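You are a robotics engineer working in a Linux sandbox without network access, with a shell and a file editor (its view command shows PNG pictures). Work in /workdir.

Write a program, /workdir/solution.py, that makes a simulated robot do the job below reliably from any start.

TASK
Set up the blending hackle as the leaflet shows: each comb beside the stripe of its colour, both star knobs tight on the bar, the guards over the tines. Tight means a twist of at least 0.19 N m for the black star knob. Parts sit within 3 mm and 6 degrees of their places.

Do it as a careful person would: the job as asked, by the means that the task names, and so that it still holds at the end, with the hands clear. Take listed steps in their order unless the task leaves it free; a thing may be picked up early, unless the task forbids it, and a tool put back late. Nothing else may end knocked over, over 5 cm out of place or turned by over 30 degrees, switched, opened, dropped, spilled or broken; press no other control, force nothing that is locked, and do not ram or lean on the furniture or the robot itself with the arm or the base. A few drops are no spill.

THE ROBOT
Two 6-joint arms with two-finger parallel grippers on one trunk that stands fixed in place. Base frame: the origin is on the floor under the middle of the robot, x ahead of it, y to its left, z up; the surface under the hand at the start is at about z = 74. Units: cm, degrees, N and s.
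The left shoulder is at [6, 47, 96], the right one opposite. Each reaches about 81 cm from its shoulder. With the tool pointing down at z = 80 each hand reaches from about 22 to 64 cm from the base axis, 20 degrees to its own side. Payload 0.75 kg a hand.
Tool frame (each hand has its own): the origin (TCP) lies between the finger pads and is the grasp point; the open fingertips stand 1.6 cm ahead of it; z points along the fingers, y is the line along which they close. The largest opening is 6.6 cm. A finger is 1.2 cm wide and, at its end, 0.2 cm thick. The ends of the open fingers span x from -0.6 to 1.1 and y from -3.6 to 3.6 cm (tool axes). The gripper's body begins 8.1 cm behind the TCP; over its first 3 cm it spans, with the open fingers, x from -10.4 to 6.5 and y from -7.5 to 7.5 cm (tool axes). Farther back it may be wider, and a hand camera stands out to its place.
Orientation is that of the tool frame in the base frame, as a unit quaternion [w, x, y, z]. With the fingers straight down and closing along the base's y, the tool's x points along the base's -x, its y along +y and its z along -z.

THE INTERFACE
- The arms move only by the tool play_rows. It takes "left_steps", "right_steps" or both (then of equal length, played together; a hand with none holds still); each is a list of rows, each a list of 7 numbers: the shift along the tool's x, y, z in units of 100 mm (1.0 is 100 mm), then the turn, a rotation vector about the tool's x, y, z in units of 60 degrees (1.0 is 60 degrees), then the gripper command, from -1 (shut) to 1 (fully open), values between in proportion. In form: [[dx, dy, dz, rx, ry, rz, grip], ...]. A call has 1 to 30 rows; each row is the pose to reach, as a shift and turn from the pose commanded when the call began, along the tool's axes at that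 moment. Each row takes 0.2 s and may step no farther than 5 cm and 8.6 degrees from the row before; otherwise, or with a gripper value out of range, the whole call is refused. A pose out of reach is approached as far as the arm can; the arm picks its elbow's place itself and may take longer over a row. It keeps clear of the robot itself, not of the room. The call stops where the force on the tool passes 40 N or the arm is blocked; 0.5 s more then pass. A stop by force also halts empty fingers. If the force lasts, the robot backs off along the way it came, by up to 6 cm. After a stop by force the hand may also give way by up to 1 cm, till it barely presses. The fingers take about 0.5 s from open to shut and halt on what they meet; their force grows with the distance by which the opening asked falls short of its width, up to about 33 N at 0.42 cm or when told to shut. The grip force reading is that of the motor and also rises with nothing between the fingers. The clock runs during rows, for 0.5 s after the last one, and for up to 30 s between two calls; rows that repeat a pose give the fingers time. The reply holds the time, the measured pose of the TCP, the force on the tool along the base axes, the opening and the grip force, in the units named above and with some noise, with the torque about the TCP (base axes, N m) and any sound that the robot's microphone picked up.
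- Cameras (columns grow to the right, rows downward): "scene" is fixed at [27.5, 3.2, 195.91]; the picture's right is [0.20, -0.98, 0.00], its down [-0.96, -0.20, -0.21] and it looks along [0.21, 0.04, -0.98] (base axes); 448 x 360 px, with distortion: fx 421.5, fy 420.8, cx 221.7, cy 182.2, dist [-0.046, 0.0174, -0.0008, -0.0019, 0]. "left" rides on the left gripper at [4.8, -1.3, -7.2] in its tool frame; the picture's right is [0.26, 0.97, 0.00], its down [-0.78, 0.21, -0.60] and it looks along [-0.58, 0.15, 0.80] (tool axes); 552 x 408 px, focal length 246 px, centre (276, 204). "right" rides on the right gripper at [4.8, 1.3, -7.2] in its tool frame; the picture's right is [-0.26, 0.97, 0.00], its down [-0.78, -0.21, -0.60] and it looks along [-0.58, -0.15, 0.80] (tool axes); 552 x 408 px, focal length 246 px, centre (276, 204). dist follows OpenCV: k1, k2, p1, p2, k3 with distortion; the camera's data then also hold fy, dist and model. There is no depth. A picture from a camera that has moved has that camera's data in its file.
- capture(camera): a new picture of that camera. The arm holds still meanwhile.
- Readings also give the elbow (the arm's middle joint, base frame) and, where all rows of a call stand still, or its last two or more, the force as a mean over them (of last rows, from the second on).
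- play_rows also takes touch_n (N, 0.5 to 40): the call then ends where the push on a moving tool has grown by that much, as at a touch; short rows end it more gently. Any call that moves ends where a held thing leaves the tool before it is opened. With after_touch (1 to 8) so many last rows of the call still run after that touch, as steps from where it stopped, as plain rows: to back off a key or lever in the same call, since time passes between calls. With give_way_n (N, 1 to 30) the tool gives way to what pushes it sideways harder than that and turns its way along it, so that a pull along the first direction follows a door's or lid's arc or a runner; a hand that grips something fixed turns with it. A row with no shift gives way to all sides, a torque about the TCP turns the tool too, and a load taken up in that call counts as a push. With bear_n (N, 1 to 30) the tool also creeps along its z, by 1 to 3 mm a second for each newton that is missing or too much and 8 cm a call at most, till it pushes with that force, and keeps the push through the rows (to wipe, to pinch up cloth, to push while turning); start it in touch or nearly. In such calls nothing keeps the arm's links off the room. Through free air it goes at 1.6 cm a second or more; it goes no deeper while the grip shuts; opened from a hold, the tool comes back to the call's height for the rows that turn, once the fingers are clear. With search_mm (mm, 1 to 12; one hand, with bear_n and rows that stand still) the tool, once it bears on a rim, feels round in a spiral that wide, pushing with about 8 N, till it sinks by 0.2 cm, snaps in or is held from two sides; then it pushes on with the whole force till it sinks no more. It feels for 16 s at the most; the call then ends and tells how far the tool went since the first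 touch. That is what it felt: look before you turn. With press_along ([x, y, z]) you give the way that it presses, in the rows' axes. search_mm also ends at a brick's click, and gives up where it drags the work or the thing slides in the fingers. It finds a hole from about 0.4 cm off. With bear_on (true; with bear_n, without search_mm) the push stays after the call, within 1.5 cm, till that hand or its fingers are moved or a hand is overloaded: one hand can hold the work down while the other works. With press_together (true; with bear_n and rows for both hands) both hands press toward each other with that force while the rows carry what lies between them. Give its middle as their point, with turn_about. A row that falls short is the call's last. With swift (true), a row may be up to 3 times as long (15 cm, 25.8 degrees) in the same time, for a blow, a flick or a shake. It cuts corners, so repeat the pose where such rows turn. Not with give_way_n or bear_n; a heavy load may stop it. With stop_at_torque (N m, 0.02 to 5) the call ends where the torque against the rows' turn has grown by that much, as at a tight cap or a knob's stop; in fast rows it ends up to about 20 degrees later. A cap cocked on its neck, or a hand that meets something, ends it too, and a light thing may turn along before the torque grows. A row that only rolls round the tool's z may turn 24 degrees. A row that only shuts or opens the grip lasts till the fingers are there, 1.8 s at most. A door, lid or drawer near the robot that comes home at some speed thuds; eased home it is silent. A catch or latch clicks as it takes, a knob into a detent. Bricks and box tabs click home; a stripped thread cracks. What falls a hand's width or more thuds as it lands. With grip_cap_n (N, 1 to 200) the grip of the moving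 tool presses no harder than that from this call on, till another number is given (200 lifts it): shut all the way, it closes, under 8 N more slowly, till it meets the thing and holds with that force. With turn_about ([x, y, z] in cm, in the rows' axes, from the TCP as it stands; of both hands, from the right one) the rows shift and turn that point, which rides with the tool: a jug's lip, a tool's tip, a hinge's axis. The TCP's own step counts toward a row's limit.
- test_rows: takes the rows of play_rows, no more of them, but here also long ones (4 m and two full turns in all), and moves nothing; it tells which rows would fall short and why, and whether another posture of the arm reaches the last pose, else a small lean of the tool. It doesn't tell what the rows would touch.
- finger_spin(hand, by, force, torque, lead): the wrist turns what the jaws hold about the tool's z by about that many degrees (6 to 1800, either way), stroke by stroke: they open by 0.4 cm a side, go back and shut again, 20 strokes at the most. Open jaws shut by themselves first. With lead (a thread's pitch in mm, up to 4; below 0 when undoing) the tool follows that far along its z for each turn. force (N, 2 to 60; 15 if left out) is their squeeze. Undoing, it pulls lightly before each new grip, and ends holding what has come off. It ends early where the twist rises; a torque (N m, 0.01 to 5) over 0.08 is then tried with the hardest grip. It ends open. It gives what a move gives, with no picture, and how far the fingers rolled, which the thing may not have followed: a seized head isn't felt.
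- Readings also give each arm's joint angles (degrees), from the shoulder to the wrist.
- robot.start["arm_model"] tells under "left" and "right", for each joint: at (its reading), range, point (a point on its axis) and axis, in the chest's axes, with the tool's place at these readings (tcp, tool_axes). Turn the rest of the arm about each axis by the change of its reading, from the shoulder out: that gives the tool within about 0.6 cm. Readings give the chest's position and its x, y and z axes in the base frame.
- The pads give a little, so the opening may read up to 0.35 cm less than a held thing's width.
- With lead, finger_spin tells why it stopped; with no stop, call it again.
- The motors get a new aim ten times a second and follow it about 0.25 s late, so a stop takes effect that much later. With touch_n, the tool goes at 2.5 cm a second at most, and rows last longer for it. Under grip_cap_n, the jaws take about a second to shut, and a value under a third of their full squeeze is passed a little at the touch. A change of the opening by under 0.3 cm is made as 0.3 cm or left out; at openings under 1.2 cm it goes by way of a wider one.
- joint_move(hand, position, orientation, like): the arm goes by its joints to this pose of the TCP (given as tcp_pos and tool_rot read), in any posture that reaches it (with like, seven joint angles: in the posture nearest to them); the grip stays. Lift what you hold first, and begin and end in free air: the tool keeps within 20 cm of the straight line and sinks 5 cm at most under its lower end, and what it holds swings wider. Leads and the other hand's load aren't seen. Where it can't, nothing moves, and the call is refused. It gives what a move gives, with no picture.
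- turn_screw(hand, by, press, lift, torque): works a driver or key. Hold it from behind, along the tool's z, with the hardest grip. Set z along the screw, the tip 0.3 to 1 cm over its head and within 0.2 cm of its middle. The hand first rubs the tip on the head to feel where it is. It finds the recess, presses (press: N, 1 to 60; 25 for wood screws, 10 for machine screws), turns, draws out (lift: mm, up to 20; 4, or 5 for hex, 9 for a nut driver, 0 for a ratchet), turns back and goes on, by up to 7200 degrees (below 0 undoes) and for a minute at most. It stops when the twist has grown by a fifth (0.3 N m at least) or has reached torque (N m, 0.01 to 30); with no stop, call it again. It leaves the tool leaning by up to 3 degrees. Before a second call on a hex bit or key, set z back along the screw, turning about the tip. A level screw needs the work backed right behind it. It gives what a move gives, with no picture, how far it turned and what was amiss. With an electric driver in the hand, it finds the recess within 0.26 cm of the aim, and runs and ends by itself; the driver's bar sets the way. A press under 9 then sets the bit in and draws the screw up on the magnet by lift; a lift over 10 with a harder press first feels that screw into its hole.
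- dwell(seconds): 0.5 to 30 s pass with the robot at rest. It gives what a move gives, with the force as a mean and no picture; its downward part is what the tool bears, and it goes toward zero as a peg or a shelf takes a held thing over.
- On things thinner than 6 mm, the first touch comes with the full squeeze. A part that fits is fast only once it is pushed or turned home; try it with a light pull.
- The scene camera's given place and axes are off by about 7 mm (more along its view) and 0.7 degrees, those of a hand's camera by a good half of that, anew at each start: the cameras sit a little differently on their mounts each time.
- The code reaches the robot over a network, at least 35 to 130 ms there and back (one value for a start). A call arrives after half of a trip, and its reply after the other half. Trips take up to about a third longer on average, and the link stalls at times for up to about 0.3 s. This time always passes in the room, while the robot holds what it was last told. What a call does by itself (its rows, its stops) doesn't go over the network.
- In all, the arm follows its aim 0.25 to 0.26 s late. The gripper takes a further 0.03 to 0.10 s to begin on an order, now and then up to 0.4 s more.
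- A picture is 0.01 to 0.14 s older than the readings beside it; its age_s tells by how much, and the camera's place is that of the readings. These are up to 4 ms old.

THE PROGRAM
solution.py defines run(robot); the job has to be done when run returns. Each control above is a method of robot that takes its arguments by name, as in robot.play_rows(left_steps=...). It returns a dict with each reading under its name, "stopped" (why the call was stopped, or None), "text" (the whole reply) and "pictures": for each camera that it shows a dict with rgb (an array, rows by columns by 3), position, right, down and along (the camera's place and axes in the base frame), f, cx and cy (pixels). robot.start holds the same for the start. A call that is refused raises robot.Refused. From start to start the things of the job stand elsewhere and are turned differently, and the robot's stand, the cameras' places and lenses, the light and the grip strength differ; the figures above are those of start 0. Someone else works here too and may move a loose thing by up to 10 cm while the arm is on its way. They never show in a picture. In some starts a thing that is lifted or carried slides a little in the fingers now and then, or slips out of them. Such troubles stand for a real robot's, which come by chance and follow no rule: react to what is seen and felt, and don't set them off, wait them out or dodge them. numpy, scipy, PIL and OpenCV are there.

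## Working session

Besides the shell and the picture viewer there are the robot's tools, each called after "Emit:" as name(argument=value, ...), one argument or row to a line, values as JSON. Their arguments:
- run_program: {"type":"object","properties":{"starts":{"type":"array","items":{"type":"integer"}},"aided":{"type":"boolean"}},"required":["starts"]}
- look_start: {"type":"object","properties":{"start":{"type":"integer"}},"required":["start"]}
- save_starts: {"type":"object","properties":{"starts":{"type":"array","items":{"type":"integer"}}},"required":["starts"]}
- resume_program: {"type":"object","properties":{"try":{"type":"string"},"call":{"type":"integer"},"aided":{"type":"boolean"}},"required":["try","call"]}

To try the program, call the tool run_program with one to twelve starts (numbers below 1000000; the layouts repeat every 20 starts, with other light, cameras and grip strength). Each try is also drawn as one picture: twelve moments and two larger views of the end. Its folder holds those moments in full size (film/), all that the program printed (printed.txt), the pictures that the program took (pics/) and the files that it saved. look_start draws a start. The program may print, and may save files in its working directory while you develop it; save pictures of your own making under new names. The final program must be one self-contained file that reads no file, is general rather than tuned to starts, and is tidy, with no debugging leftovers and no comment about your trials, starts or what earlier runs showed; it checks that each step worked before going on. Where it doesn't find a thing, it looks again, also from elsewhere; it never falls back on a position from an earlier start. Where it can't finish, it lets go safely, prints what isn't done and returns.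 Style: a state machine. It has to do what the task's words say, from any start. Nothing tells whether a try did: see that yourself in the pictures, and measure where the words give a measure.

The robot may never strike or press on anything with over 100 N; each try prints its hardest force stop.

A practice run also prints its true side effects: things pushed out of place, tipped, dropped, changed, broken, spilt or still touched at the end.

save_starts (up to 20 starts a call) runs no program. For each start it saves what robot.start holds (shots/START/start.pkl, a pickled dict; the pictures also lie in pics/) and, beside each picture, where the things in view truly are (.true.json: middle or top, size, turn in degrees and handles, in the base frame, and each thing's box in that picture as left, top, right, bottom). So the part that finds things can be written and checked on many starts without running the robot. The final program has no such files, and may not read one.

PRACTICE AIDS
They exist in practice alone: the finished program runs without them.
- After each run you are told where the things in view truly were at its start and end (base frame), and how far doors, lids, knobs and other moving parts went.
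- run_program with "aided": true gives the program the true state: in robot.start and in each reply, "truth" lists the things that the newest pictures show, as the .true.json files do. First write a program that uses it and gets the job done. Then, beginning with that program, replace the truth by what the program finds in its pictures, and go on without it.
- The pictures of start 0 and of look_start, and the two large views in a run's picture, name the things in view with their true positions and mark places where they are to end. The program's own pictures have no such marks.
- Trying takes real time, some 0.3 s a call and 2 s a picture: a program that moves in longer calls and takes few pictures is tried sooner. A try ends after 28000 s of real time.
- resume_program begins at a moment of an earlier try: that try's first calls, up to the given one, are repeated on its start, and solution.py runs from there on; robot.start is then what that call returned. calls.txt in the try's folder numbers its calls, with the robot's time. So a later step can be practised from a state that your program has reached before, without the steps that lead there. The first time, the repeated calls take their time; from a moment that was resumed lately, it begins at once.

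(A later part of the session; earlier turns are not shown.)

View /workdir/tmp/a.png

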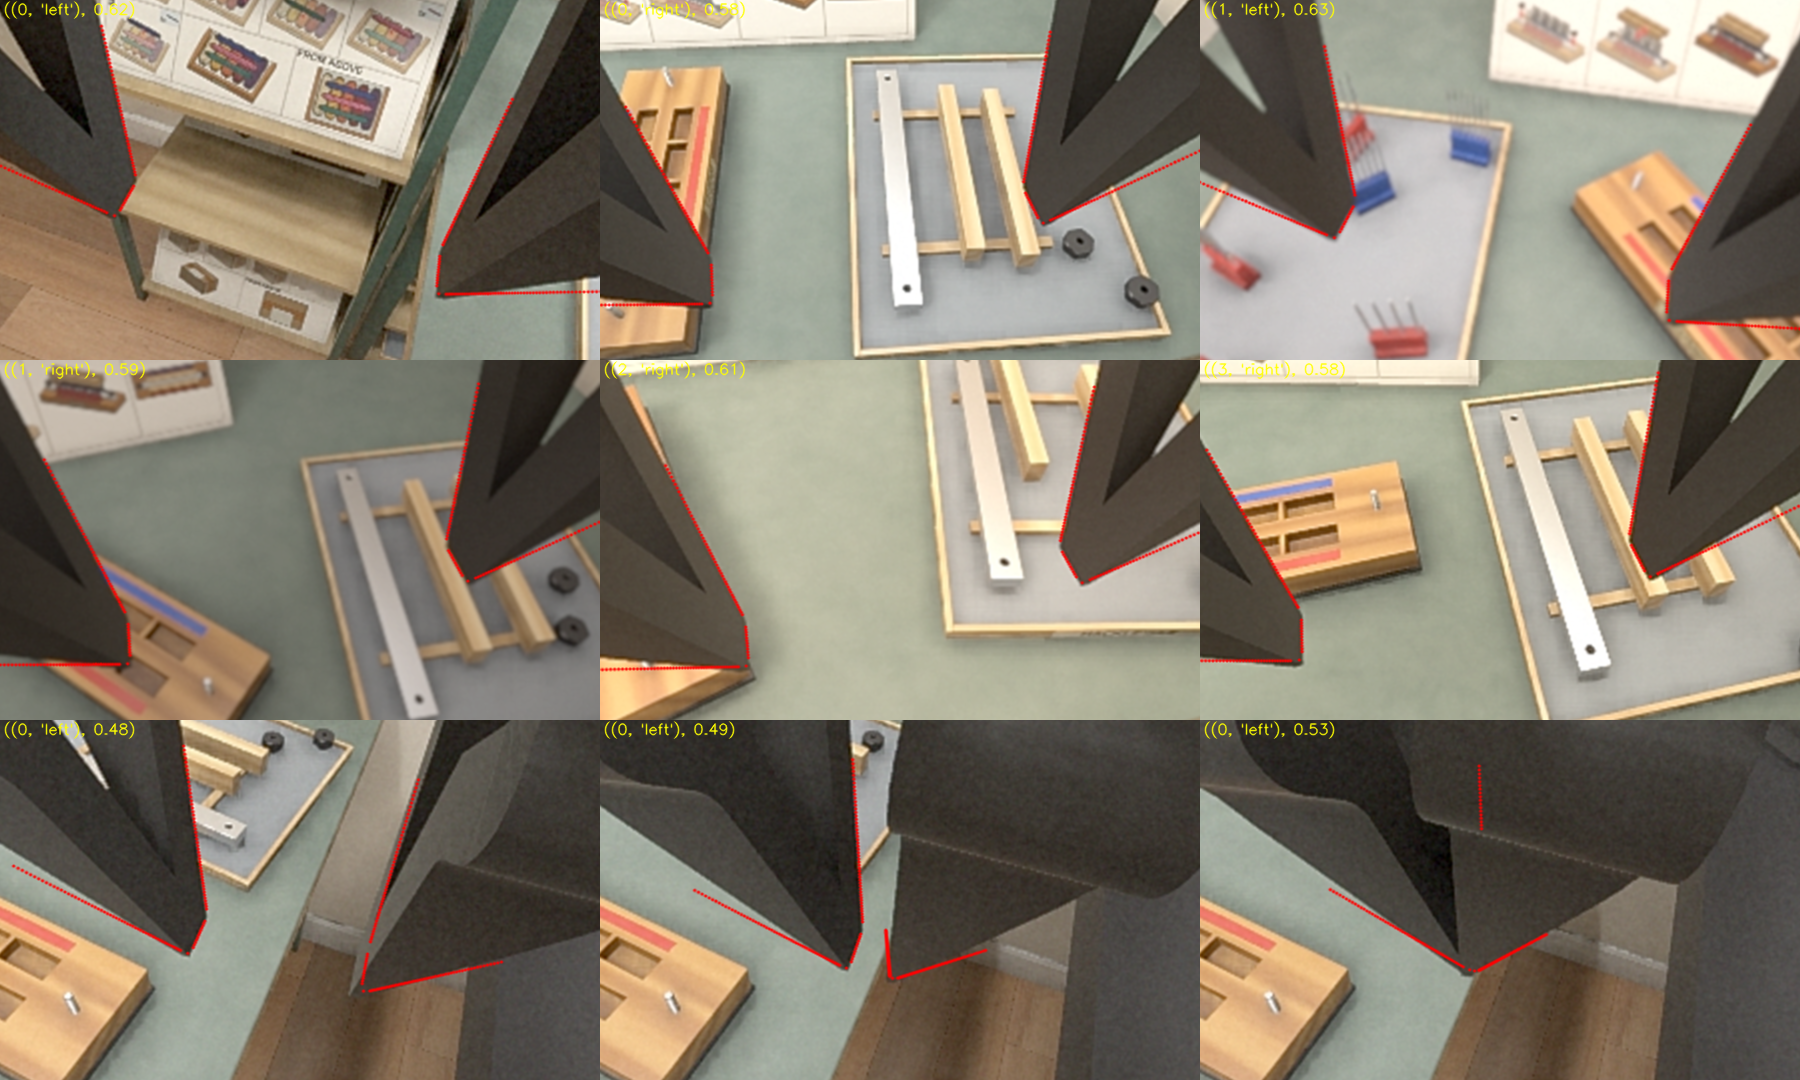

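```bash
cd /workdir; ls . src dev runs tmp; cat src/10_geometry.py
```

```text
.:
dev
pics
runs
shots
solution.py
src
start0
tmp

dev:
base0.py
blockfit.py
data.py
errfit.py
ex1.py
ex2.py
ex3.py
ex4.py
kin0.py
mont.py
tools.py

runs:
002_start7
003_start0
004_start11
004_start9
005_start9
006_start0
006_start8

src:
10_geometry.py
20_vision.py

tmp:
a.png
b.png
m0.png
m1.png
pnp.pkl
t.py
import itertools

import cv2
import numpy as np
from scipy.spatial import ConvexHull
from scipy.spatial.transform import Rotation

# ------------------------------------------------------------------ geometry (cm, degrees)


def shift(x=0.0, y=0.0, z=0.0):
    pose = np.eye(4)
    pose[:3, 3] = x, y, z
    return pose


def turn(x=0.0, y=0.0, z=0.0):
    pose = np.eye(4)
    pose[:3, :3] = cv2.Rodrigues(np.radians([x, y, z]))[0]
    return pose


def frame(axes, origin):
    pose = np.eye(4)
    left, _, right = np.linalg.svd(axes)
    pose[:3, :3], pose[:3, 3] = left @ right, origin
    return pose


def inverse(pose):
    result = np.eye(4)
    result[:3, :3] = pose[:3, :3].T
    result[:3, 3] = -pose[:3, :3].T @ pose[:3, 3]
    return result


def apply(pose, points):
    return np.asarray(points, float) @ pose[:3, :3].T + pose[:3, 3]


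def moved(pose, step):
    """The pose after a shift and a turn (six numbers) in its own axes."""
    return pose @ shift(*step[:3]) @ turn(*step[3:])


def difference(start, end):
    """The step that moves start to end."""
    between = inverse(start) @ end
    return np.r_[between[:3, 3], Rotation.from_matrix(between[:3, :3]).as_rotvec(degrees=True)]


def flat(x, y, z, yaw):
    return shift(x, y, z) @ turn(z=yaw)


def yaw_of(pose):
    return np.degrees(np.arctan2(pose[1, 0], pose[0, 0]))


def tilt_of(pose):
    return np.degrees(np.arccos(np.clip(pose[2, 2], -1, 1)))


def wrap(angle, period=360.0):
    return (angle + period / 2) % period - period / 2


def unit(vectors):
    return vectors / np.maximum(np.linalg.norm(vectors, axis=-1, keepdims=True), 1e-9)


def apart(a, b):
    """The level distance between two poses."""
    return np.linalg.norm(a[:2, 3] - b[:2, 3])


class Convex:
    """A convex body: its corners, its planes and its edges with their two faces."""

    def __init__(self, corners):
        self.corners = np.array(corners, float)
        hull = ConvexHull(self.corners)
        self.planes = np.unique(hull.equations.round(6), axis=0)
        edges = []
        for i, neighbours in enumerate(hull.neighbors):
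            for j in neighbours:
                a, b = hull.equations[i, :3], hull.equations[j, :3]
                if j > i and a @ b < 0.9999:
                    ends = np.intersect1d(hull.simplices[i], hull.simplices[j])
                    edges.append([*self.corners[ends], a, b])
        self.edges = np.array(edges)

    def pierce(self, eye, points):
        """Where the rays from the eye (0) through the points (1) enter and leave."""
        rate = (points - eye) @ self.planes[:, :3].T
        rate[np.abs(rate) < 1e-9] = 1e-9
        at = -(self.planes[:, :3] @ eye + self.planes[:, 3]) / rate
        return np.where(rate < 0, at, -np.inf).max(1), np.where(rate > 0, at, np.inf).min(1)

    def distance(self, points):
        """About how far the points lie outside (below zero: inside)."""
        return (points @ self.planes[:, :3].T + self.planes[:, 3]).max(1)


def box(length, width, bottom, top, x=0.0, y=0.0):
    return Convex(list(itertools.product((x - length / 2, x + length / 2),
                                         (y - width / 2, y + width / 2), (bottom, top))))


def ring(radius, z, count, phase=0.0, x=0.0, y=0.0):
    angle = np.radians(phase + np.arange(count) * 360 / count)
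    return np.c_[x + radius * np.cos(angle), y + radius * np.sin(angle), np.full(count, z)]


def prism(radius, bottom, top, count, x=0.0, y=0.0):
    return Convex(np.r_[ring(radius, bottom, count, 0, x, y), ring(radius, top, count, 0, x, y)])
```

```bash
cd /workdir; cat src/20_vision.py; cat dev/tools.py; cat dev/kin0.py; cat dev/base0.py
```

```text
# ------------------------------------------------------------------ pictures and edge fitting

GREY = np.array([0.3, 0.5, 0.2])


class View:
    """A picture without distortion, its camera's pose and the bodies that may hide things in it."""

    def __init__(self, picture, pose):
        self.f, self.centre = picture["f"], np.array([picture["cx"], picture["cy"]])
        rgb = np.ascontiguousarray(picture["rgb"])
        if picture.get("dist") is not None:
            lens, ideal = (np.array([[self.f, 0, self.centre[0]], [0, fy, self.centre[1]], [0, 0, 1]])
                           for fy in (picture.get("fy", self.f), self.f))
            rgb = cv2.undistort(rgb, lens, np.array(picture["dist"], float), None, ideal)
        self.rgb = rgb.astype(np.float32)
        self.size = np.array(rgb.shape[1::-1])
        self.pose = pose
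        self.screens = []

    @property
    def eye(self):
        return self.pose[:3, 3]

    def project(self, points):
        local = apply(inverse(self.pose), points)
        depth = local[..., 2:]
        return np.where(depth > 0.3, self.f * local[..., :2] / np.maximum(depth, 0.3) + self.centre, -1e4)

    def rays(self, pixels):
        pixels = (np.asarray(pixels, float) - self.centre) / self.f
        return np.concatenate([pixels, np.ones_like(pixels[..., :1])], -1) @ self.pose[:3, :3].T

    def on_level(self, pixels, z):
        rays = self.rays(pixels)
        return self.eye + rays * (z - self.eye[2]) / np.minimum(rays[..., 2:], -1e-3)

    def inside(self, pixels, border=3):
        return ((pixels >= border) & (pixels <= self.size - 1 - border)).all(-1)

    def sample(self, image, pixels):
        maps = pixels.astype(np.float32).reshape(len(pixels), -1, 2)
        values = cv2.remap(image, maps, None, cv2.INTER_LINEAR, borderMode=cv2.BORDER_REPLICATE)
        return values.reshape(pixels.shape[:-1] + image.shape[2:])

    def shows(self, points, screens=()):
        """Which points lie in the picture with no known body before them."""
        shown = self.inside(self.project(points))
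        for pose, bodies in [*self.screens, *screens]:
            back = inverse(pose)
            eye, local = apply(back, self.eye), apply(back, points)
            for body in bodies:
                enter, leave = body.pierce(eye, local)
                shown &= ~((enter < leave) & (enter < 0.995) & (leave > 0))
        return shown

    def cover(self, screens):
        """A mask of the pixels that these bodies cover."""
        mask = np.zeros(self.rgb.shape[:2], np.uint8)
        for pose, bodies in screens:
            for body in bodies:
                pixels = self.project(apply(pose, body.corners))
                pixels = pixels[pixels[:, 0] > -1e4]
                if len(pixels) > 2:
                    hull = cv2.convexHull((pixels * 4).round().astype(np.int32))
                    cv2.fillConvexPoly(mask, hull, 1, shift=2)
        return mask > 0


def edge_rows(a, b, outward, colour, eye, signed=True, spacing=0.016):
    """Samples along an edge: point, tangent, outward way, colour weights, sign flag.

    The weighted colour falls in the outward way, or, without a sign, just changes."""
    a, b = np.asarray(a, float), np.asarray(b, float)
    length = np.linalg.norm(b - a)
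    count = int(np.clip(length / (spacing * np.linalg.norm((a + b) / 2 - eye)), 1, 60) + 0.5)
    margin = min(0.12 / length, 0.25)
    along = margin + (1 - 2 * margin) * (np.arange(count) + 0.5) / count
    rest = np.r_[(b - a) / length, outward, colour, signed]
    return np.c_[a + along[:, None] * (b - a), np.tile(rest, (count, 1))]


def rectangle_rows(x, y, z, length, width, colour, eye, sign=1.0):
    corners = np.array([[1, 1, 0], [-1, 1, 0], [-1, -1, 0], [1, -1, 0]]) * [length / 2, width / 2, 0]
    return np.vstack([edge_rows(a + [x, y, z], b + [x, y, z], sign * unit(a + b), colour, eye)
                      for a, b in zip(corners, np.roll(corners, -1, 0))])


def circle_rows(x, y, z, radius, colour, count=16, sign=1.0):
    outward = ring(1.0, 0.0, count)
    return np.c_[outward * radius + [x, y, z], np.cross([0, 0, 1], outward), sign * outward,
                 np.tile(colour, (count, 1)), np.ones(count)]


def outline_rows(bodies, eye, colour, signed=True, rounding=0.0, spacing=0.016):
    """Samples along the silhouette of a union of convex bodies with rounded edges."""
    found = [np.zeros((0, 13))]
    for body in bodies:
        for a, b, first, second in body.edges:
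            if (first @ (eye - a) > 0) == (second @ (eye - a) > 0):
                continue
            outward = unit(np.cross(b - a, a - eye))
            outward *= np.sign(outward @ (first + second))
            rows = edge_rows(a, b, outward, colour, eye, signed, spacing)
            for other in bodies:
                if other is not body:
                    enter, leave = other.pierce(eye, rows[:, :3] + 0.03 * outward)
                    rows = rows[enter > leave]
            rows[:, :3] += rounding * outward
            found.append(rows)
    return np.vstack(found)


def crease_rows(bodies, eye, colour, signed=False):
    """Samples along the visible edges between two visible faces; the upper face is the inner side."""
    found = [np.zeros((0, 13))]
    for body in bodies:
        for a, b, first, second in body.edges:
            if min(first @ unit(eye - a), second @ unit(eye - a)) < 0.12:
                continue
            outward = (second - first) * (1 if first[2] > second[2] else -1)
            rows = edge_rows(a, b, unit(outward), colour, eye, signed)
            for other in bodies:
                if other is not body:
                    enter, leave = other.pierce(eye, rows[:, :3] + 0.02 * (first + second))
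                    rows = rows[(enter > leave) | (enter > 1)]
            found.append(rows)
    return np.vstack(found)


def match_edges(view, pose, rows, reach, contrast):
    """For each sample: its pixel, its normal in the picture, how far along that the edge lies, and if one does."""
    points = apply(pose, rows[:, :3])
    pixels = view.project(points)
    tangent = unit(view.project(points + 0.01 * rows[:, 3:6] @ pose[:3, :3].T) - pixels)
    normal = tangent[:, ::-1] * [-1, 1]
    outward = view.project(points + 0.01 * rows[:, 6:9] @ pose[:3, :3].T) - pixels
    normal *= np.where((outward * normal).sum(1) < 0, -1, 1)[:, None]
    steps = np.arange(-reach - 1.0, reach + 1.01, 0.5)
    line = pixels[:, None] + steps[:, None] * normal[:, None]
    colours = sum(view.sample(view.rgb, line + side * tangent[:, None]) for side in (-1, 0, 1)) / 3
    profile = (colours * rows[:, None, 9:12]).sum(2)
    slope = profile[:, :-2] - profile[:, 2:]
    slope = np.where(rows[:, 12:] > 0, slope, np.abs(slope))
    middle, steps = slope[:, 1:-1], steps[2:-2]
    peaks = (middle >= slope[:, :-2]) & (middle > slope[:, 2:]) & (middle > contrast)
    score = peaks * np.sqrt(np.abs(middle)) * np.exp(-0.5 * (steps / (0.7 * reach + 0.5)) ** 2)
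    best, each = score.argmax(1), np.arange(len(rows))
    before, peak, after = (slope[each, best + k] for k in range(3))
    offset = steps[best] + 0.25 * (before - after) / np.minimum(before - 2 * peak + after, -1e-6)
    return pixels, normal, offset, peaks[each, best]


class Fit:
    """A fitted pose, the share of the expected edge samples that agree with it, and their number."""

    def __init__(self, pose, share, count, spread):
        self.pose, self.share, self.count, self.spread = pose, share, count, spread


def fit_pose(views, model, pose, sigma, reaches=(6, 4, 3, 2, 1.5), screens=(), prior=None, contrast=5.0):
    """Moves the pose till the model's edges lie on those of the views.

    model(eye) gives the edge samples; sigma tells how far the pose may stray from the prior, in its own axes."""
    prior = pose if prior is None else prior
    stiffness = 1 / np.asarray(sigma, float) ** 2
    for reach in reaches:
        slopes, offsets, expected = [np.zeros((0, 6))], [np.zeros(0)], 0
        for view in views:
            rows = model(apply(inverse(pose), view.eye))
            rows = rows[view.shows(apply(pose, rows[:, :3]), screens)]
            if len(rows) == 0:
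                continue
            pixels, normal, offset, found = match_edges(view, pose, rows, reach, contrast)
            change = [view.project(apply(moved(pose, 1e-3 * step), rows[:, :3])) - pixels for step in np.eye(6)]
            slopes.append(np.einsum("knd,nd->nk", 1e3 * np.array(change), normal)[found])
            offsets.append(offset[found])
            expected += len(rows)
        slopes, offsets = np.vstack(slopes), np.concatenate(offsets)
        step, strayed = np.zeros(6), difference(prior, pose)
        for scale in np.geomspace(reach, max(reach / 5, 0.35), 5):
            weight = 2 / (1 + ((offsets - slopes @ step) / scale) ** 2) ** 2 / max(scale, 1.0) ** 2
            information = slopes.T @ (slopes * weight[:, None]) + np.diag(stiffness)
            step = np.linalg.solve(information, slopes.T @ (weight * offsets) - stiffness * strayed)
        pose = moved(pose, step)
    count = int((np.abs(offsets - slopes @ step) < 0.8).sum())
    return Fit(pose, count / max(expected, 1), count, np.sqrt(np.diag(np.linalg.inv(information))))

import sys, glob, pickle, json
sys.path.insert(0,'/workdir/dev')
import numpy as np
np.set_printoptions(linewidth=200,suppress=True,precision=2)
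def load(g, upto=99):
    for f in sorted(glob.glob('/workdir/src/[0-9]*.py')):
        if int(f.split('/')[-1][:2])<=upto: exec(compile(open(f).read(),f,'exec'),g)
def draw(g, view, items, scale=2, crop=None, rot=True, gamma=1.0):
    """items: (pose, rows or model, colour)"""
    cv2=g['cv2']
    im=cv2.resize((255*(np.clip(view.rgb,0,255)/255)**gamma).astype('u1'),None,fx=scale,fy=scale,interpolation=cv2.INTER_CUBIC)
    allp=[]
    for it in items:
        pose,model,col=it[:3]; screens=it[3] if len(it)>3 else ()
        rows=model(g['apply'](g['inverse'](pose),view.eye)) if callable(model) else np.array(model,float)
        P=g['apply'](pose,rows[:,:3])
        if callable(model): P=P[view.shows(P,screens)]
        px=view.project(P); allp.append(px)
        for u in (px+.5)*scale-.5:
            if abs(u).max()<5000: cv2.circle(im,(int(u[0]*16),int(u[1]*16)),int(16*(1 if scale<4 else 1.5)),col,-1,cv2.LINE_AA,4)
    if crop is not None:
        if np.isscalar(crop):
            c=np.vstack(allp).mean(0) if len(np.vstack(allp)) else view.centre; crop=(c[0],c[1],crop,crop)
        w,h=int(crop[2]*scale),int(crop[3]*scale)
        im=cv2.getRectSubPix(im,(w,h),(float(round(crop[0]*scale)),float(round(crop[1]*scale))))
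    return im[::-1,::-1].copy() if rot else im
def sheet(ims,cols,out='/workdir/tmp/a.png',labels=None):
    import cv2
    h=max(i.shape[0] for i in ims); w=max(i.shape[1] for i in ims)
    W=np.zeros(((len(ims)+cols-1)//cols*h,cols*w,3),'u1')
    for k,i in enumerate(ims):
        i=np.ascontiguousarray(i)
        if labels: cv2.putText(i,str(labels[k]),(3,14),0,.5,(255,255,0),1,cv2.LINE_AA)
        W[k//cols*h:k//cols*h+i.shape[0],k%cols*w:k%cols*w+i.shape[1]]=i
    cv2.imwrite(out,W[...,::-1])
import numpy as np
from scipy.spatial.transform import Rotation as Rot
def quat_R(q): return Rot.from_quat([q[1], q[2], q[3], q[0]]).as_matrix()
def Rz(d): return Rot.from_euler('z', d, degrees=True).as_matrix()
def Ry(d): return Rot.from_euler('y', d, degrees=True).as_matrix()
def Rx(d): return Rot.from_euler('x', d, degrees=True).as_matrix()
def fk(h,q,L=(6.0,30.0,30.0,19.97)):
    s=1 if h=='right' else -1
    q0,q1,_,q3,q4,q5,q6=q
    p=np.array([6,-47.*s,96]); R=Rz(s*q0)@Ry(q1)
    p=p+R@[L[0],0,L[1]]; R=R@Ry(q3)
    p=p+R@[0,0,L[2]]; R=R@Rz(s*q4)@Ry(q5)@Rz(s*q6)
    return p+R@[0,0,L[3]],R
def ik(h,p,R,L=(6.0,30.0,30.0,19.97)):
    s=1 if h=='right' else -1
    w=np.array(p,float)-R[:,2]*L[3]-[6,-47.*s,96]
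    yaw=np.degrees(np.arctan2(w[1],w[0])); r=np.hypot(w[0],w[1]); d=np.hypot(r,w[2])
    L1=np.hypot(L[0],L[1]); off=np.degrees(np.arctan2(L[0],L[1]))
    if d>L1+L[2]-0.05: return None
    a=np.degrees(np.arccos((L1**2+d*d-L[2]**2)/(2*L1*d))); b=np.degrees(np.arccos((d*d-L1**2-L[2]**2)/(2*L1*L[2])))
    q1=np.degrees(np.arctan2(r,w[2]))-a-off; q3=b+off
    M=(Rz(yaw)@Ry(q1+q3)).T@R
    e=Rot.from_matrix(M).as_euler('ZYZ',degrees=True)
    return np.array([s*yaw,q1,0,q3,s*e[0],e[1],s*e[2]])
def ok(h,p,R):
    q=ik(h,p,R)
    return q is not None and q[1]<66 and q[3]>22 and abs(q[4])<110 and 15<q[5]<120 and abs(q[6])<165
import numpy as np, time, pickle, json
from scipy.spatial.transform import Rotation as Rot

def quat_R(q):
    return Rot.from_quat([q[1], q[2], q[3], q[0]]).as_matrix()
DOWN = np.diag([-1.0, 1.0, -1.0])
def Rz(d): return Rot.from_euler('z', d, degrees=True).as_matrix()
def Ry(d): return Rot.from_euler('y', d, degrees=True).as_matrix()
def Rx(d): return Rot.from_euler('x', d, degrees=True).as_matrix()

_f = open('log.txt', 'w')
def LOG(*a): print(*a, file=_f, flush=True)
class Bot:
    def __init__(s, robot):
        s.r = robot
        s.last = robot.start
        s.cmd = {h: (np.array(s.last[h + '_tcp_pos']), DOWN.copy()) for h in ('left', 'right')}
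        s.grip = {'left': 1.0, 'right': 1.0}
        s.log = []
    def pose(s, h):
        return np.array(s.last[h + '_tcp_pos']), quat_R(s.last[h + '_tool_rot'])
    def keep(s, tag, rep):
        s.last = rep
        d = {k: v for k, v in rep.items()}
        s.log.append((tag, d))
    def move(s, h, p, R, grip=None, step=3.0, hold=0, **kw):
        if grip is not None: s.grip[h] = grip
        p = np.array(p, float)
        while True:
            p0, R0 = s.cmd[h]
            d = R0.T @ (p - p0); w = Rot.from_matrix(R0.T @ R).as_rotvec()
            n = int(max(1, np.ceil(np.linalg.norm(d) / step), np.ceil(np.degrees(np.linalg.norm(w)) / 8)))
            m = min(n, 30 - hold)
            rows = [list(d * i / n / 10) + list(np.degrees(w) * i / n / 60) + [s.grip[h]] for i in range(1, m + 1)]
            rows += [rows[-1]] * hold
            t = time.time()
            rep = s.r.play_rows(**{h + '_steps': [[float(x) for x in r] for r in rows]}, **kw)
            s.keep('move', rep)
            s.cmd[h] = (p0 + R0 @ d * m / n, R0 @ Rot.from_rotvec(w * m / n).as_matrix())
            pm, Rm = s.pose(h)
            LOG(h, 'cmd', s.cmd[h][0].round(2), 'err', (pm - s.cmd[h][0]).round(2), np.degrees(Rot.from_matrix(Rm @ s.cmd[h][1].T).as_rotvec()).round(1), 'F', rep[h + '_contact_force'], rep['stopped'], 'q', rep[h+'_joint angles'], 'pics', list(rep.get('pictures', {})), 'clock', rep['clock'], 'dt %.1f' % (time.time() - t))
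            if m == n or rep['stopped']: return rep
    def cap(s, c, tag=''):
        rep = s.r.capture(camera=c)
        s.log.append(('cap ' + c + ' ' + tag, dict(rep)))
        return rep
    def save(s):
        pickle.dump(s.log, open('log.pkl', 'wb'))
```

View /workdir/start0/pics/000_scene.png

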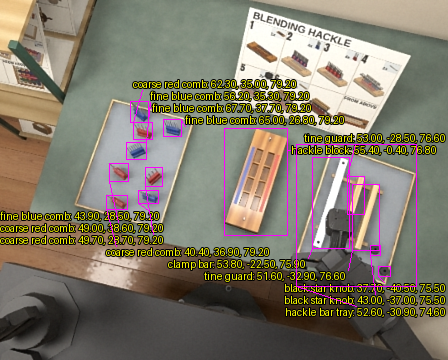

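```bash
cd /workdir; cat tmp/t.py; cat dev/data.py; cat dev/blockfit.py; cat shots/0/pics/*scene*.true.json | head -c 6000; ls runs/003_start0/pics | head -80
```

```text
import sys; sys.path.insert(0,'dev')
from tools import *; load(globals(),20)
from data import views
from kin0 import quat_R
from scipy.optimize import least_squares
# finger model fit over starts
def finger(P,side,w):
    x0,hw,zt,t0,fa,fb,so,si=P
    pts=[]
    for h in(0,3.5):
        for x in(x0+hw+fa*h,x0-hw-fb*h):
            for y in(w/2+si*h,w/2+t0+so*h): pts.append([x,side*y,zt-h])
    return Convex(pts)
items=[]
for s in range(20):
    d=pickle.load(open(f'shots/{s}/start.pkl','rb'))
    for h in('left','right'): items.append(((s,h),d['pictures'][h],d))
for v in views('006_start0')[-7:]+views('006_start8')[-7:]: items.append(((int(v['pic']['position'][0]*0)+(0 if len(items)<47 else 8),'left'),v['pic'],v['read']))
def camtool(p,d,h):
    T=frame(quat_R(d[h+'_tool_rot']),d[h+'_tcp_pos']); return inverse(T)@frame(np.array([p['right'],p['down'],p['along']]).T,p['position'])
C={h:np.mean([camtool(p,d,h) for (s,hh),p,d in items[:40] if hh==h],0) for h in('left','right')}
for h in C: C[h]=frame(C[h][:3,:3],C[h][:3,3]); print(h,C[h].round(4).tolist(), np.std([camtool(p,d,h)[:3,3] for (s,hh),p,d in items[:40] if hh==h],0))
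P=np.array([.33,.47,1.55,.1,.31,.31,.42,.08])
def model(P,w):
    B=[finger(P,1,w),finger(P,-1,w)]
    def m(eye):
        r=outline_rows(B,eye,-GREY,spacing=.008); return r[r[:,2]>P[2]-3.3]
    return m
ims=[];lab=[]
for k,(key,p,d) in enumerate(items):
    v=View(p,C[key[1]]); w=d[key[1]+'_grip_width']
    f=fit_pose([v],model(P,w),np.eye(4),[.4,.4,.4,.5,.5,.5],(24,24,16,10,6,4,3,2))
    if k in(0,1,2,3,5,7,42,44,46): ims.append(draw(globals(),v,[(f.pose,model(P,w),(255,0,0))],2,(276,200,300,180),gamma=.7)); lab.append((key,round(f.share,2)))
    if k<12 or k>39: print(key,w,difference(np.eye(4),f.pose),round(f.share,2))
sheet(ims,3,labels=lab)
import pickle, numpy as np, cv2, sys
sys.path.insert(0,'/workdir/dev')
def views(run):
    log=pickle.load(open(f'/workdir/runs/{run}/log.pkl','rb'))
    last=None; out=[]
    for tag,d in log:
        if not tag.startswith('cap'): last=d; continue
        for c,p in d['pictures'].items():
            out.append(dict(cam=c,pic=p,read=last,truth=d.get('truth'),tag=tag))
    return out
import sys; sys.path.insert(0,'/workdir/dev')
from data import *
from kin0 import *
from scipy.ndimage import map_coordinates
from scipy.optimize import least_squares
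F,CX,CY=246.,276.,204.
def rect(cx,cy,hx,hy,z,ch,sign,n):
    # sign +1: channel grows outward
    out=[]
    for (ax,sg) in ((0,1),(0,-1),(1,1),(1,-1)):
        m=n[1-ax]
        for t in (np.arange(m)+.5)/m*1.7-.85:
            p=[cx+sg*hx,cy+t*hy,z] if ax==0 else [cx+t*hx,cy+sg*hy,z]
            nn=[sg*sign,0,0] if ax==0 else [0,sg*sign,0]
            tt=[0,1,0] if ax==0 else [1,0,0]
            out.append(p+nn+tt+[ch])
    return out
D0=dict(pl=2.1,pw=1.0,pitch=4.6,row=1.77,sl=9.0,sy=3.9,sw=.455)
def model(D):
    o=rect(0,0,14.7,5,0,0,-1,(30,12))
    for s in(1,-1):
        for k in range(4): o+=rect((k-1.5)*D['pitch'],s*D['row'],D['pl'],D['pw'],0,0,1,(6,4))
        o+=rect(0,s*D['sy'],D['sl'],D['sw'],0,0 if s>0 else 1,1,(20,2))
    o=np.array(o,float); return o[:,:3],o[:,3:6],o[:,6:9],o[:,9].astype(int)
def proj(P,R,t):
    C=P@R.T+t; return np.stack([F*C[:,0]/C[:,2]+CX,F*C[:,1]/C[:,2]+CY],1),C[:,2]
def match(img,dark,M,R,t,rng):
    P,N,T,ch=M
    uv,z=proj(P,R,t); tv=proj(P+.01*T,R,t)[0]-uv; tv/=np.linalg.norm(tv,axis=1)[:,None]
    nv=np.stack([-tv[:,1],tv[:,0]],1); nv*=np.sign(((proj(P+.01*N,R,t)[0]-uv)*nv).sum(1))[:,None]
    s=np.arange(-rng-1,rng+1.01,.5)
    X=uv[:,None]+s[None,:,None]*nv[:,None]
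    prof=0
    for k in(-1,0,1):
        Y=X+k*tv[:,None]
        prof=prof+map_coordinates(img,[Y[...,1],Y[...,0],np.broadcast_to(ch[:,None],Y.shape[:2])],order=1,mode='nearest')/3
    g=prof[:,2:]-prof[:,:-2]; s=s[1:-1]
    sc=g*np.exp(-.5*(s/(rng+.5))**2)
    k=sc[:,1:-1].argmax(1)+1; i=np.arange(len(k))
    a,b,c=g[i,k-1],g[i,k],g[i,k+1]
    d=s[k]+.5*np.clip(.5*(a-c)/np.minimum(a-2*b+c,-1e-6),-1,1)
    Q=uv+d[:,None]*nv
    good=(z>1)&(b>8)&(b>=a)&(b>=c)&(Q[:,0]>4)&(Q[:,0]<547)&(Q[:,1]>4)&(Q[:,1]<403)
    good&=map_coordinates(dark,[Q[:,1],Q[:,0]],order=0,mode='nearest')==0
    return Q,nv,good
def solve(M,Q,nv,good,R,t,sc):
    P=M[0][good]
    def f(x): return ((proj(P,R@Rot.from_rotvec(x[:3]).as_matrix(),t+x[3:])[0]-Q[good])*nv[good]).sum(1)
    r=least_squares(lambda x:np.r_[f(x),x[:3]*10,x[3:]*.3],np.zeros(6),loss='cauchy',f_scale=sc)
    return R@Rot.from_rotvec(r.x[:3]).as_matrix(),t+r.x[3:],f(r.x)
def fingers(rgb):
    g=cv2.GaussianBlur(rgb,(0,0),1).astype(int)
    m=((g.max(2)<100)&(g.max(2)-g.min(2)<16)).astype('u1'); m=cv2.morphologyEx(m,cv2.MORPH_OPEN,np.ones((5,5)))
    n,l,st,_=cv2.connectedComponentsWithStats(m); m=np.isin(l,[i for i in range(1,n) if st[i,4]>5000]).astype('u1')
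    return cv2.dilate(m,np.ones((9,9)))
def coarse(rgb,dark,R,t,D):
    f=cv2.GaussianBlur(rgb,(0,0),1).astype(float)+10
    blue=np.clip((np.log(f[...,2]/f[...,0])-.1)*4,0,1); red=np.clip((np.log(f[...,0]*f[...,2]/f[...,1]**2)-.3)*4,0,1); wood=np.clip((np.log(f[...,0]/f[...,2])-.3)*4,0,1)
    xs=np.linspace(-8.8,8.8,30)
    B=np.c_[xs,xs*0+D['sy'],xs*0]; Rr=B*[1,-1,1]
    xx=np.linspace(-14,14,20); Wd=np.r_[np.c_[xx,xx*0,xx*0],[[s*14.3,y,0] for s in(1,-1) for y in np.linspace(-4.5,4.5,10)]]
    Out=np.array([[s*15.3,y,0] for s in(1,-1) for y in np.linspace(-4.5,4.5,10)])
    Be=np.array([[s*x,D['sy'],0] for s in(1,-1) for x in np.linspace(9.3,13,8)])
    best=(-1e9,)
    def val(im,P,R,t):
        uv,z=proj(P,R,t); u=np.clip(uv[:,0],0,551).astype(int); v=np.clip(uv[:,1],0,407).astype(int)
        return (im[v,u]*(dark[v,u]==0)*(u==uv[:,0].astype(int))*(v==uv[:,1].astype(int)))
    sh=np.array([[dx,dy,0] for dx in np.arange(-4,4.1,.4) for dy in np.arange(-4,4.1,.3)])
    for a in np.arange(-8,8.1,2):
        Ra=R@Rz(a)
        S=lambda im,P: val(im,(P[None]+sh[:,None]).reshape(-1,3),Ra,t).reshape(len(sh),-1).sum(1)
        s=S(blue,B)+S(red,Rr)+.5*S(wood,Wd)-.3*S(wood,Out)-S(blue,Be)-S(red,Be*[1,-1,1])
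        if s.max()>best[0]: best=(s.max(),Ra,t+Ra@sh[s.argmax()])
    return best[1:]
def nominal(v,c,yaw,ztop):
    p=v['pic']; Rc=np.array([p['right'],p['down'],p['along']]); u,_,w=np.linalg.svd(Rc); Rc=u@w
    return Rc@Rz(yaw),Rc@(np.array([c[0],c[1],ztop])-p['position'])
def fit(v,c,yaw,D,init=None):
    rgb=v['pic']['rgb']; img=rgb.astype(float); dark=fingers(rgb); M=model(D)
    if init is None:
        R,t=coarse(rgb,dark,*nominal(v,c,yaw,77.2),D); sched=(8,8,5,5,3,3,2,1.5)
    else: R,t=init; sched=(2,1.5)
    for rng in sched:
        Q,nv,good=match(img,dark,M,R,t,rng); R,t,r=solve(M,Q,nv,good,R,t,rng/4)
    return R,t,Q,nv,good,r
if __name__=='__main__':
    res={}
    D=dict(D0)
    for run,c,yaw in(('004_start9',(42.4,4.4),-8),('004_start11',(41.7,-5.2),-29)):
        V=[v for v in views(run) if v['cam']!='scene']
        fits=[fit(v,c,yaw,D) for v in V]
        print([ (int((abs(f[5])<.5).sum()),round(float(np.median(abs(f[5]))),2)) for f in fits])
        for it in range(3):
            keys=list(D); M0=model(D); dM=[(model({**D,k:D[k]+1e-3})[0]-M0[0])/1e-3 for k in keys]
            H=0;g=0
            for R,t,Q,nv,good,r in fits:
                if (abs(r)<.5).mean()<.7: continue
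                P=M0[0][good]
                def f(x): return ((proj(P+sum(x[6+i]*dM[i][good] for i in range(len(keys))),R@Rot.from_rotvec(x[:3]).as_matrix(),t+x[3:6])[0]-Q[good])*nv[good]).sum(1)
                r0=f(np.zeros(6+len(keys))); J=np.stack([(f(e*1e-5)-r0)/1e-5 for e in np.eye(6+len(keys))],1); w=1/(1+(r0/.3)**2)
                A=J.T@(J*w[:,None]); b=J.T@(w*r0); Ai=np.linalg.inv(A[:6,:6])
                H=H+A[6:,6:]-A[6:,:6]@Ai@A[:6,6:]; g=g+b[6:]-A[6:,:6]@Ai@b[:6]
            dx=-np.linalg.solve(H,g); D={k:D[k]+d for k,d in zip(keys,dx)}
            fits=[fit(v,c,yaw,D,f[:2]) for v,f in zip(V,fits)]
        print({k:round(float(x),3) for k,x in D.items()}, np.median([np.median(abs(f[5])) for f in fits]))
        res[run]=[(v['cam'],v['read'],{k:x for k,x in v['pic'].items() if k!='rgb'},f[0],f[1],float((abs(f[5])<.5).mean()),len(f[5])) for v,f in zip(V,fits)]
    pickle.dump(res,open('/workdir/tmp/pnp.pkl','wb'))
{"time_s": 0.0, "things": [{"name": "hackle block", "centre": [55.4, -0.4, 76.8], "size": [29.4, 10.0, 5.7], "yaw": -6.0, "tilt": 0, "foot_top_z": [74.0, 79.7], "box": [224, 128, 287, 235]}, {"name": "fine blue comb", "centre": [67.7, 37.7, 79.2], "size": [4.0, 1.8, 9.2], "yaw": 63.0, "tilt": 0, "foot_top_z": [74.6, 83.8], "box": [130, 101, 148, 122]}, {"name": "fine blue comb", "centre": [56.2, 35.3, 79.2], "size": [4.0, 1.8, 9.2], "yaw": 127.0, "tilt": 0, "foot_top_z": [74.6, 83.8], "box": [126, 142, 146, 159]}, {"name": "fine blue comb", "centre": [43.9, 28.5, 79.2], "size": [4.0, 1.8, 9.2], "yaw": -96.0, "tilt": 0, "foot_top_z": [74.6, 83.8], "box": [138, 190, 158, 203]}, {"name": "fine blue comb", "centre": [65.0, 26.8, 79.2], "size": [4.0, 1.8, 9.2], "yaw": -91.0, "tilt": 0, "foot_top_z": [74.6, 83.8], "box": [163, 119, 181, 136]}, {"name":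 "coarse red comb", "centre": [62.3, 35.0, 79.2], "size": [4.0, 1.8, 9.2], "yaw": -95.0, "tilt": 0, "foot_top_z": [74.6, 83.8], "box": [133, 122, 152, 139]}, {"name": "coarse red comb", "centre": [49.0, 38.6, 79.2], "size": [4.0, 1.8, 9.2], "yaw": -115.0, "tilt": 0, "foot_top_z": [74.6, 83.8], "box": [109, 163, 128, 181]}, {"name": "coarse red comb", "centre": [49.7, 28.7, 79.2], "size": [4.0, 1.8, 9.2], "yaw": 145.0, "tilt": 0, "foot_top_z": [74.6, 83.8], "box": [145, 167, 162, 186]}, {"name": "coarse red comb", "centre": [40.4, 36.9, 79.2], "size": [4.0, 1.8, 9.2], "yaw": 72.0, "tilt": 0, "foot_top_z": [74.6, 83.8], "box": [106, 195, 127, 209]}, {"name": "clamp bar", "centre": [53.8, -22.5, 75.9], "size": [27.2, 2.3, 1.2], "yaw": -8.0, "tilt": 0, "foot_top_z": [75.3, 76.5], "box": [312, 157, 349, 248]}, {"name": "tine guard", "centre": [53.0, -28.5, 76.6], "size": [19.2, 1.6, 2.6], "yaw": -8.0, "tilt": 0, "foot_top_z": [75.3, 77.9], "box": [347, 176, 364, 214]}, {"name": "tine guard", "centre": [51.6, -32.9, 76.6], "size": [19.2, 1.6, 2.6], "yaw": -8.0, "tilt": 0, "foot_top_z": [75.3, 77.9], "box": [352, 184, 379, 250]}, {"name": "black star knob", "centre": [37.7, -40.5, 75.5], "size": [2.6, 2.6, 1.8], "yaw": 33.0, "tilt": 3, "foot_top_z": [74.5, 76.5], "box": [378, 266, 390, 276]}, {"name": "black star knob", "centre": [43.0, -37.0, 75.5], "size": [2.6, 2.6, 1.8], "yaw": -30.0, "tilt": 0, "foot_top_z": [74.6, 76.4], "box": [370, 245, 380, 255]}, {"name": "hackle bar tray", "centre": [52.6, -30.9, 74.6], "size": [26.0, 34.0, 1.3], "yaw": -98.0, "tilt": 0, "foot_top_z": [74.0, 75.3], "box": [296, 144, 416, 286]}]}000_left.json
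000_left.png
000_right.json
000_right.png
000_scene.json
000_scene.png
002_right.json
002_right.png
004_right.json
004_right.png
006_right.json
006_right.png
009_right.json
009_right.png
011_right.json
011_right.png
015_right.json
015_right.png
017_right.json
017_right.png
020_right.json
020_right.png
025_left.json
025_left.png
027_left.json
027_left.png
030_left.json
030_left.png
032_left.json
032_left.png
034_left.json
034_left.png
037_left.json
037_left.png
039_left.json
039_left.png
041_left.json
041_left.png
043_scene.json
043_scene.png
```

```bash
cd /workdir; cat dev/mont.py; python dev/mont.py tmp/a.png 3 1 1 runs/003_start0/pics/0{02,04,06,09,11,15,17,20}_right.png; python dev/mont.py tmp/b.png 3 1 1 runs/003_start0/pics/0{25,27,30,32,34,37,39,41}_left.png
```

```text
import sys
from PIL import Image, ImageDraw
def mont(files, out, cols=2, scale=1.5, rot=True):
    ims=[Image.open(f).convert('RGB') for f in files]
    w=int(max(i.width for i in ims)*scale); h=int(max(i.height for i in ims)*scale)
    W=Image.new('RGB',(w*cols,h*((len(ims)+cols-1)//cols)))
    for k,(i,f) in enumerate(zip(ims,files)):
        if rot and 'scene' not in f: i=i.rotate(180)
        i=i.resize((int(i.width*scale),int(i.height*scale)),Image.LANCZOS)
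        ImageDraw.Draw(i).text((3,3),f.split('/')[-1],fill=(255,255,0))
        W.paste(i,((k%cols)*w,(k//cols)*h))
    W.save(out)
if __name__=='__main__':
    out,cols,scale,rot=sys.argv[1:5]
    mont(sys.argv[5:],out,int(cols),float(scale),int(rot))
```

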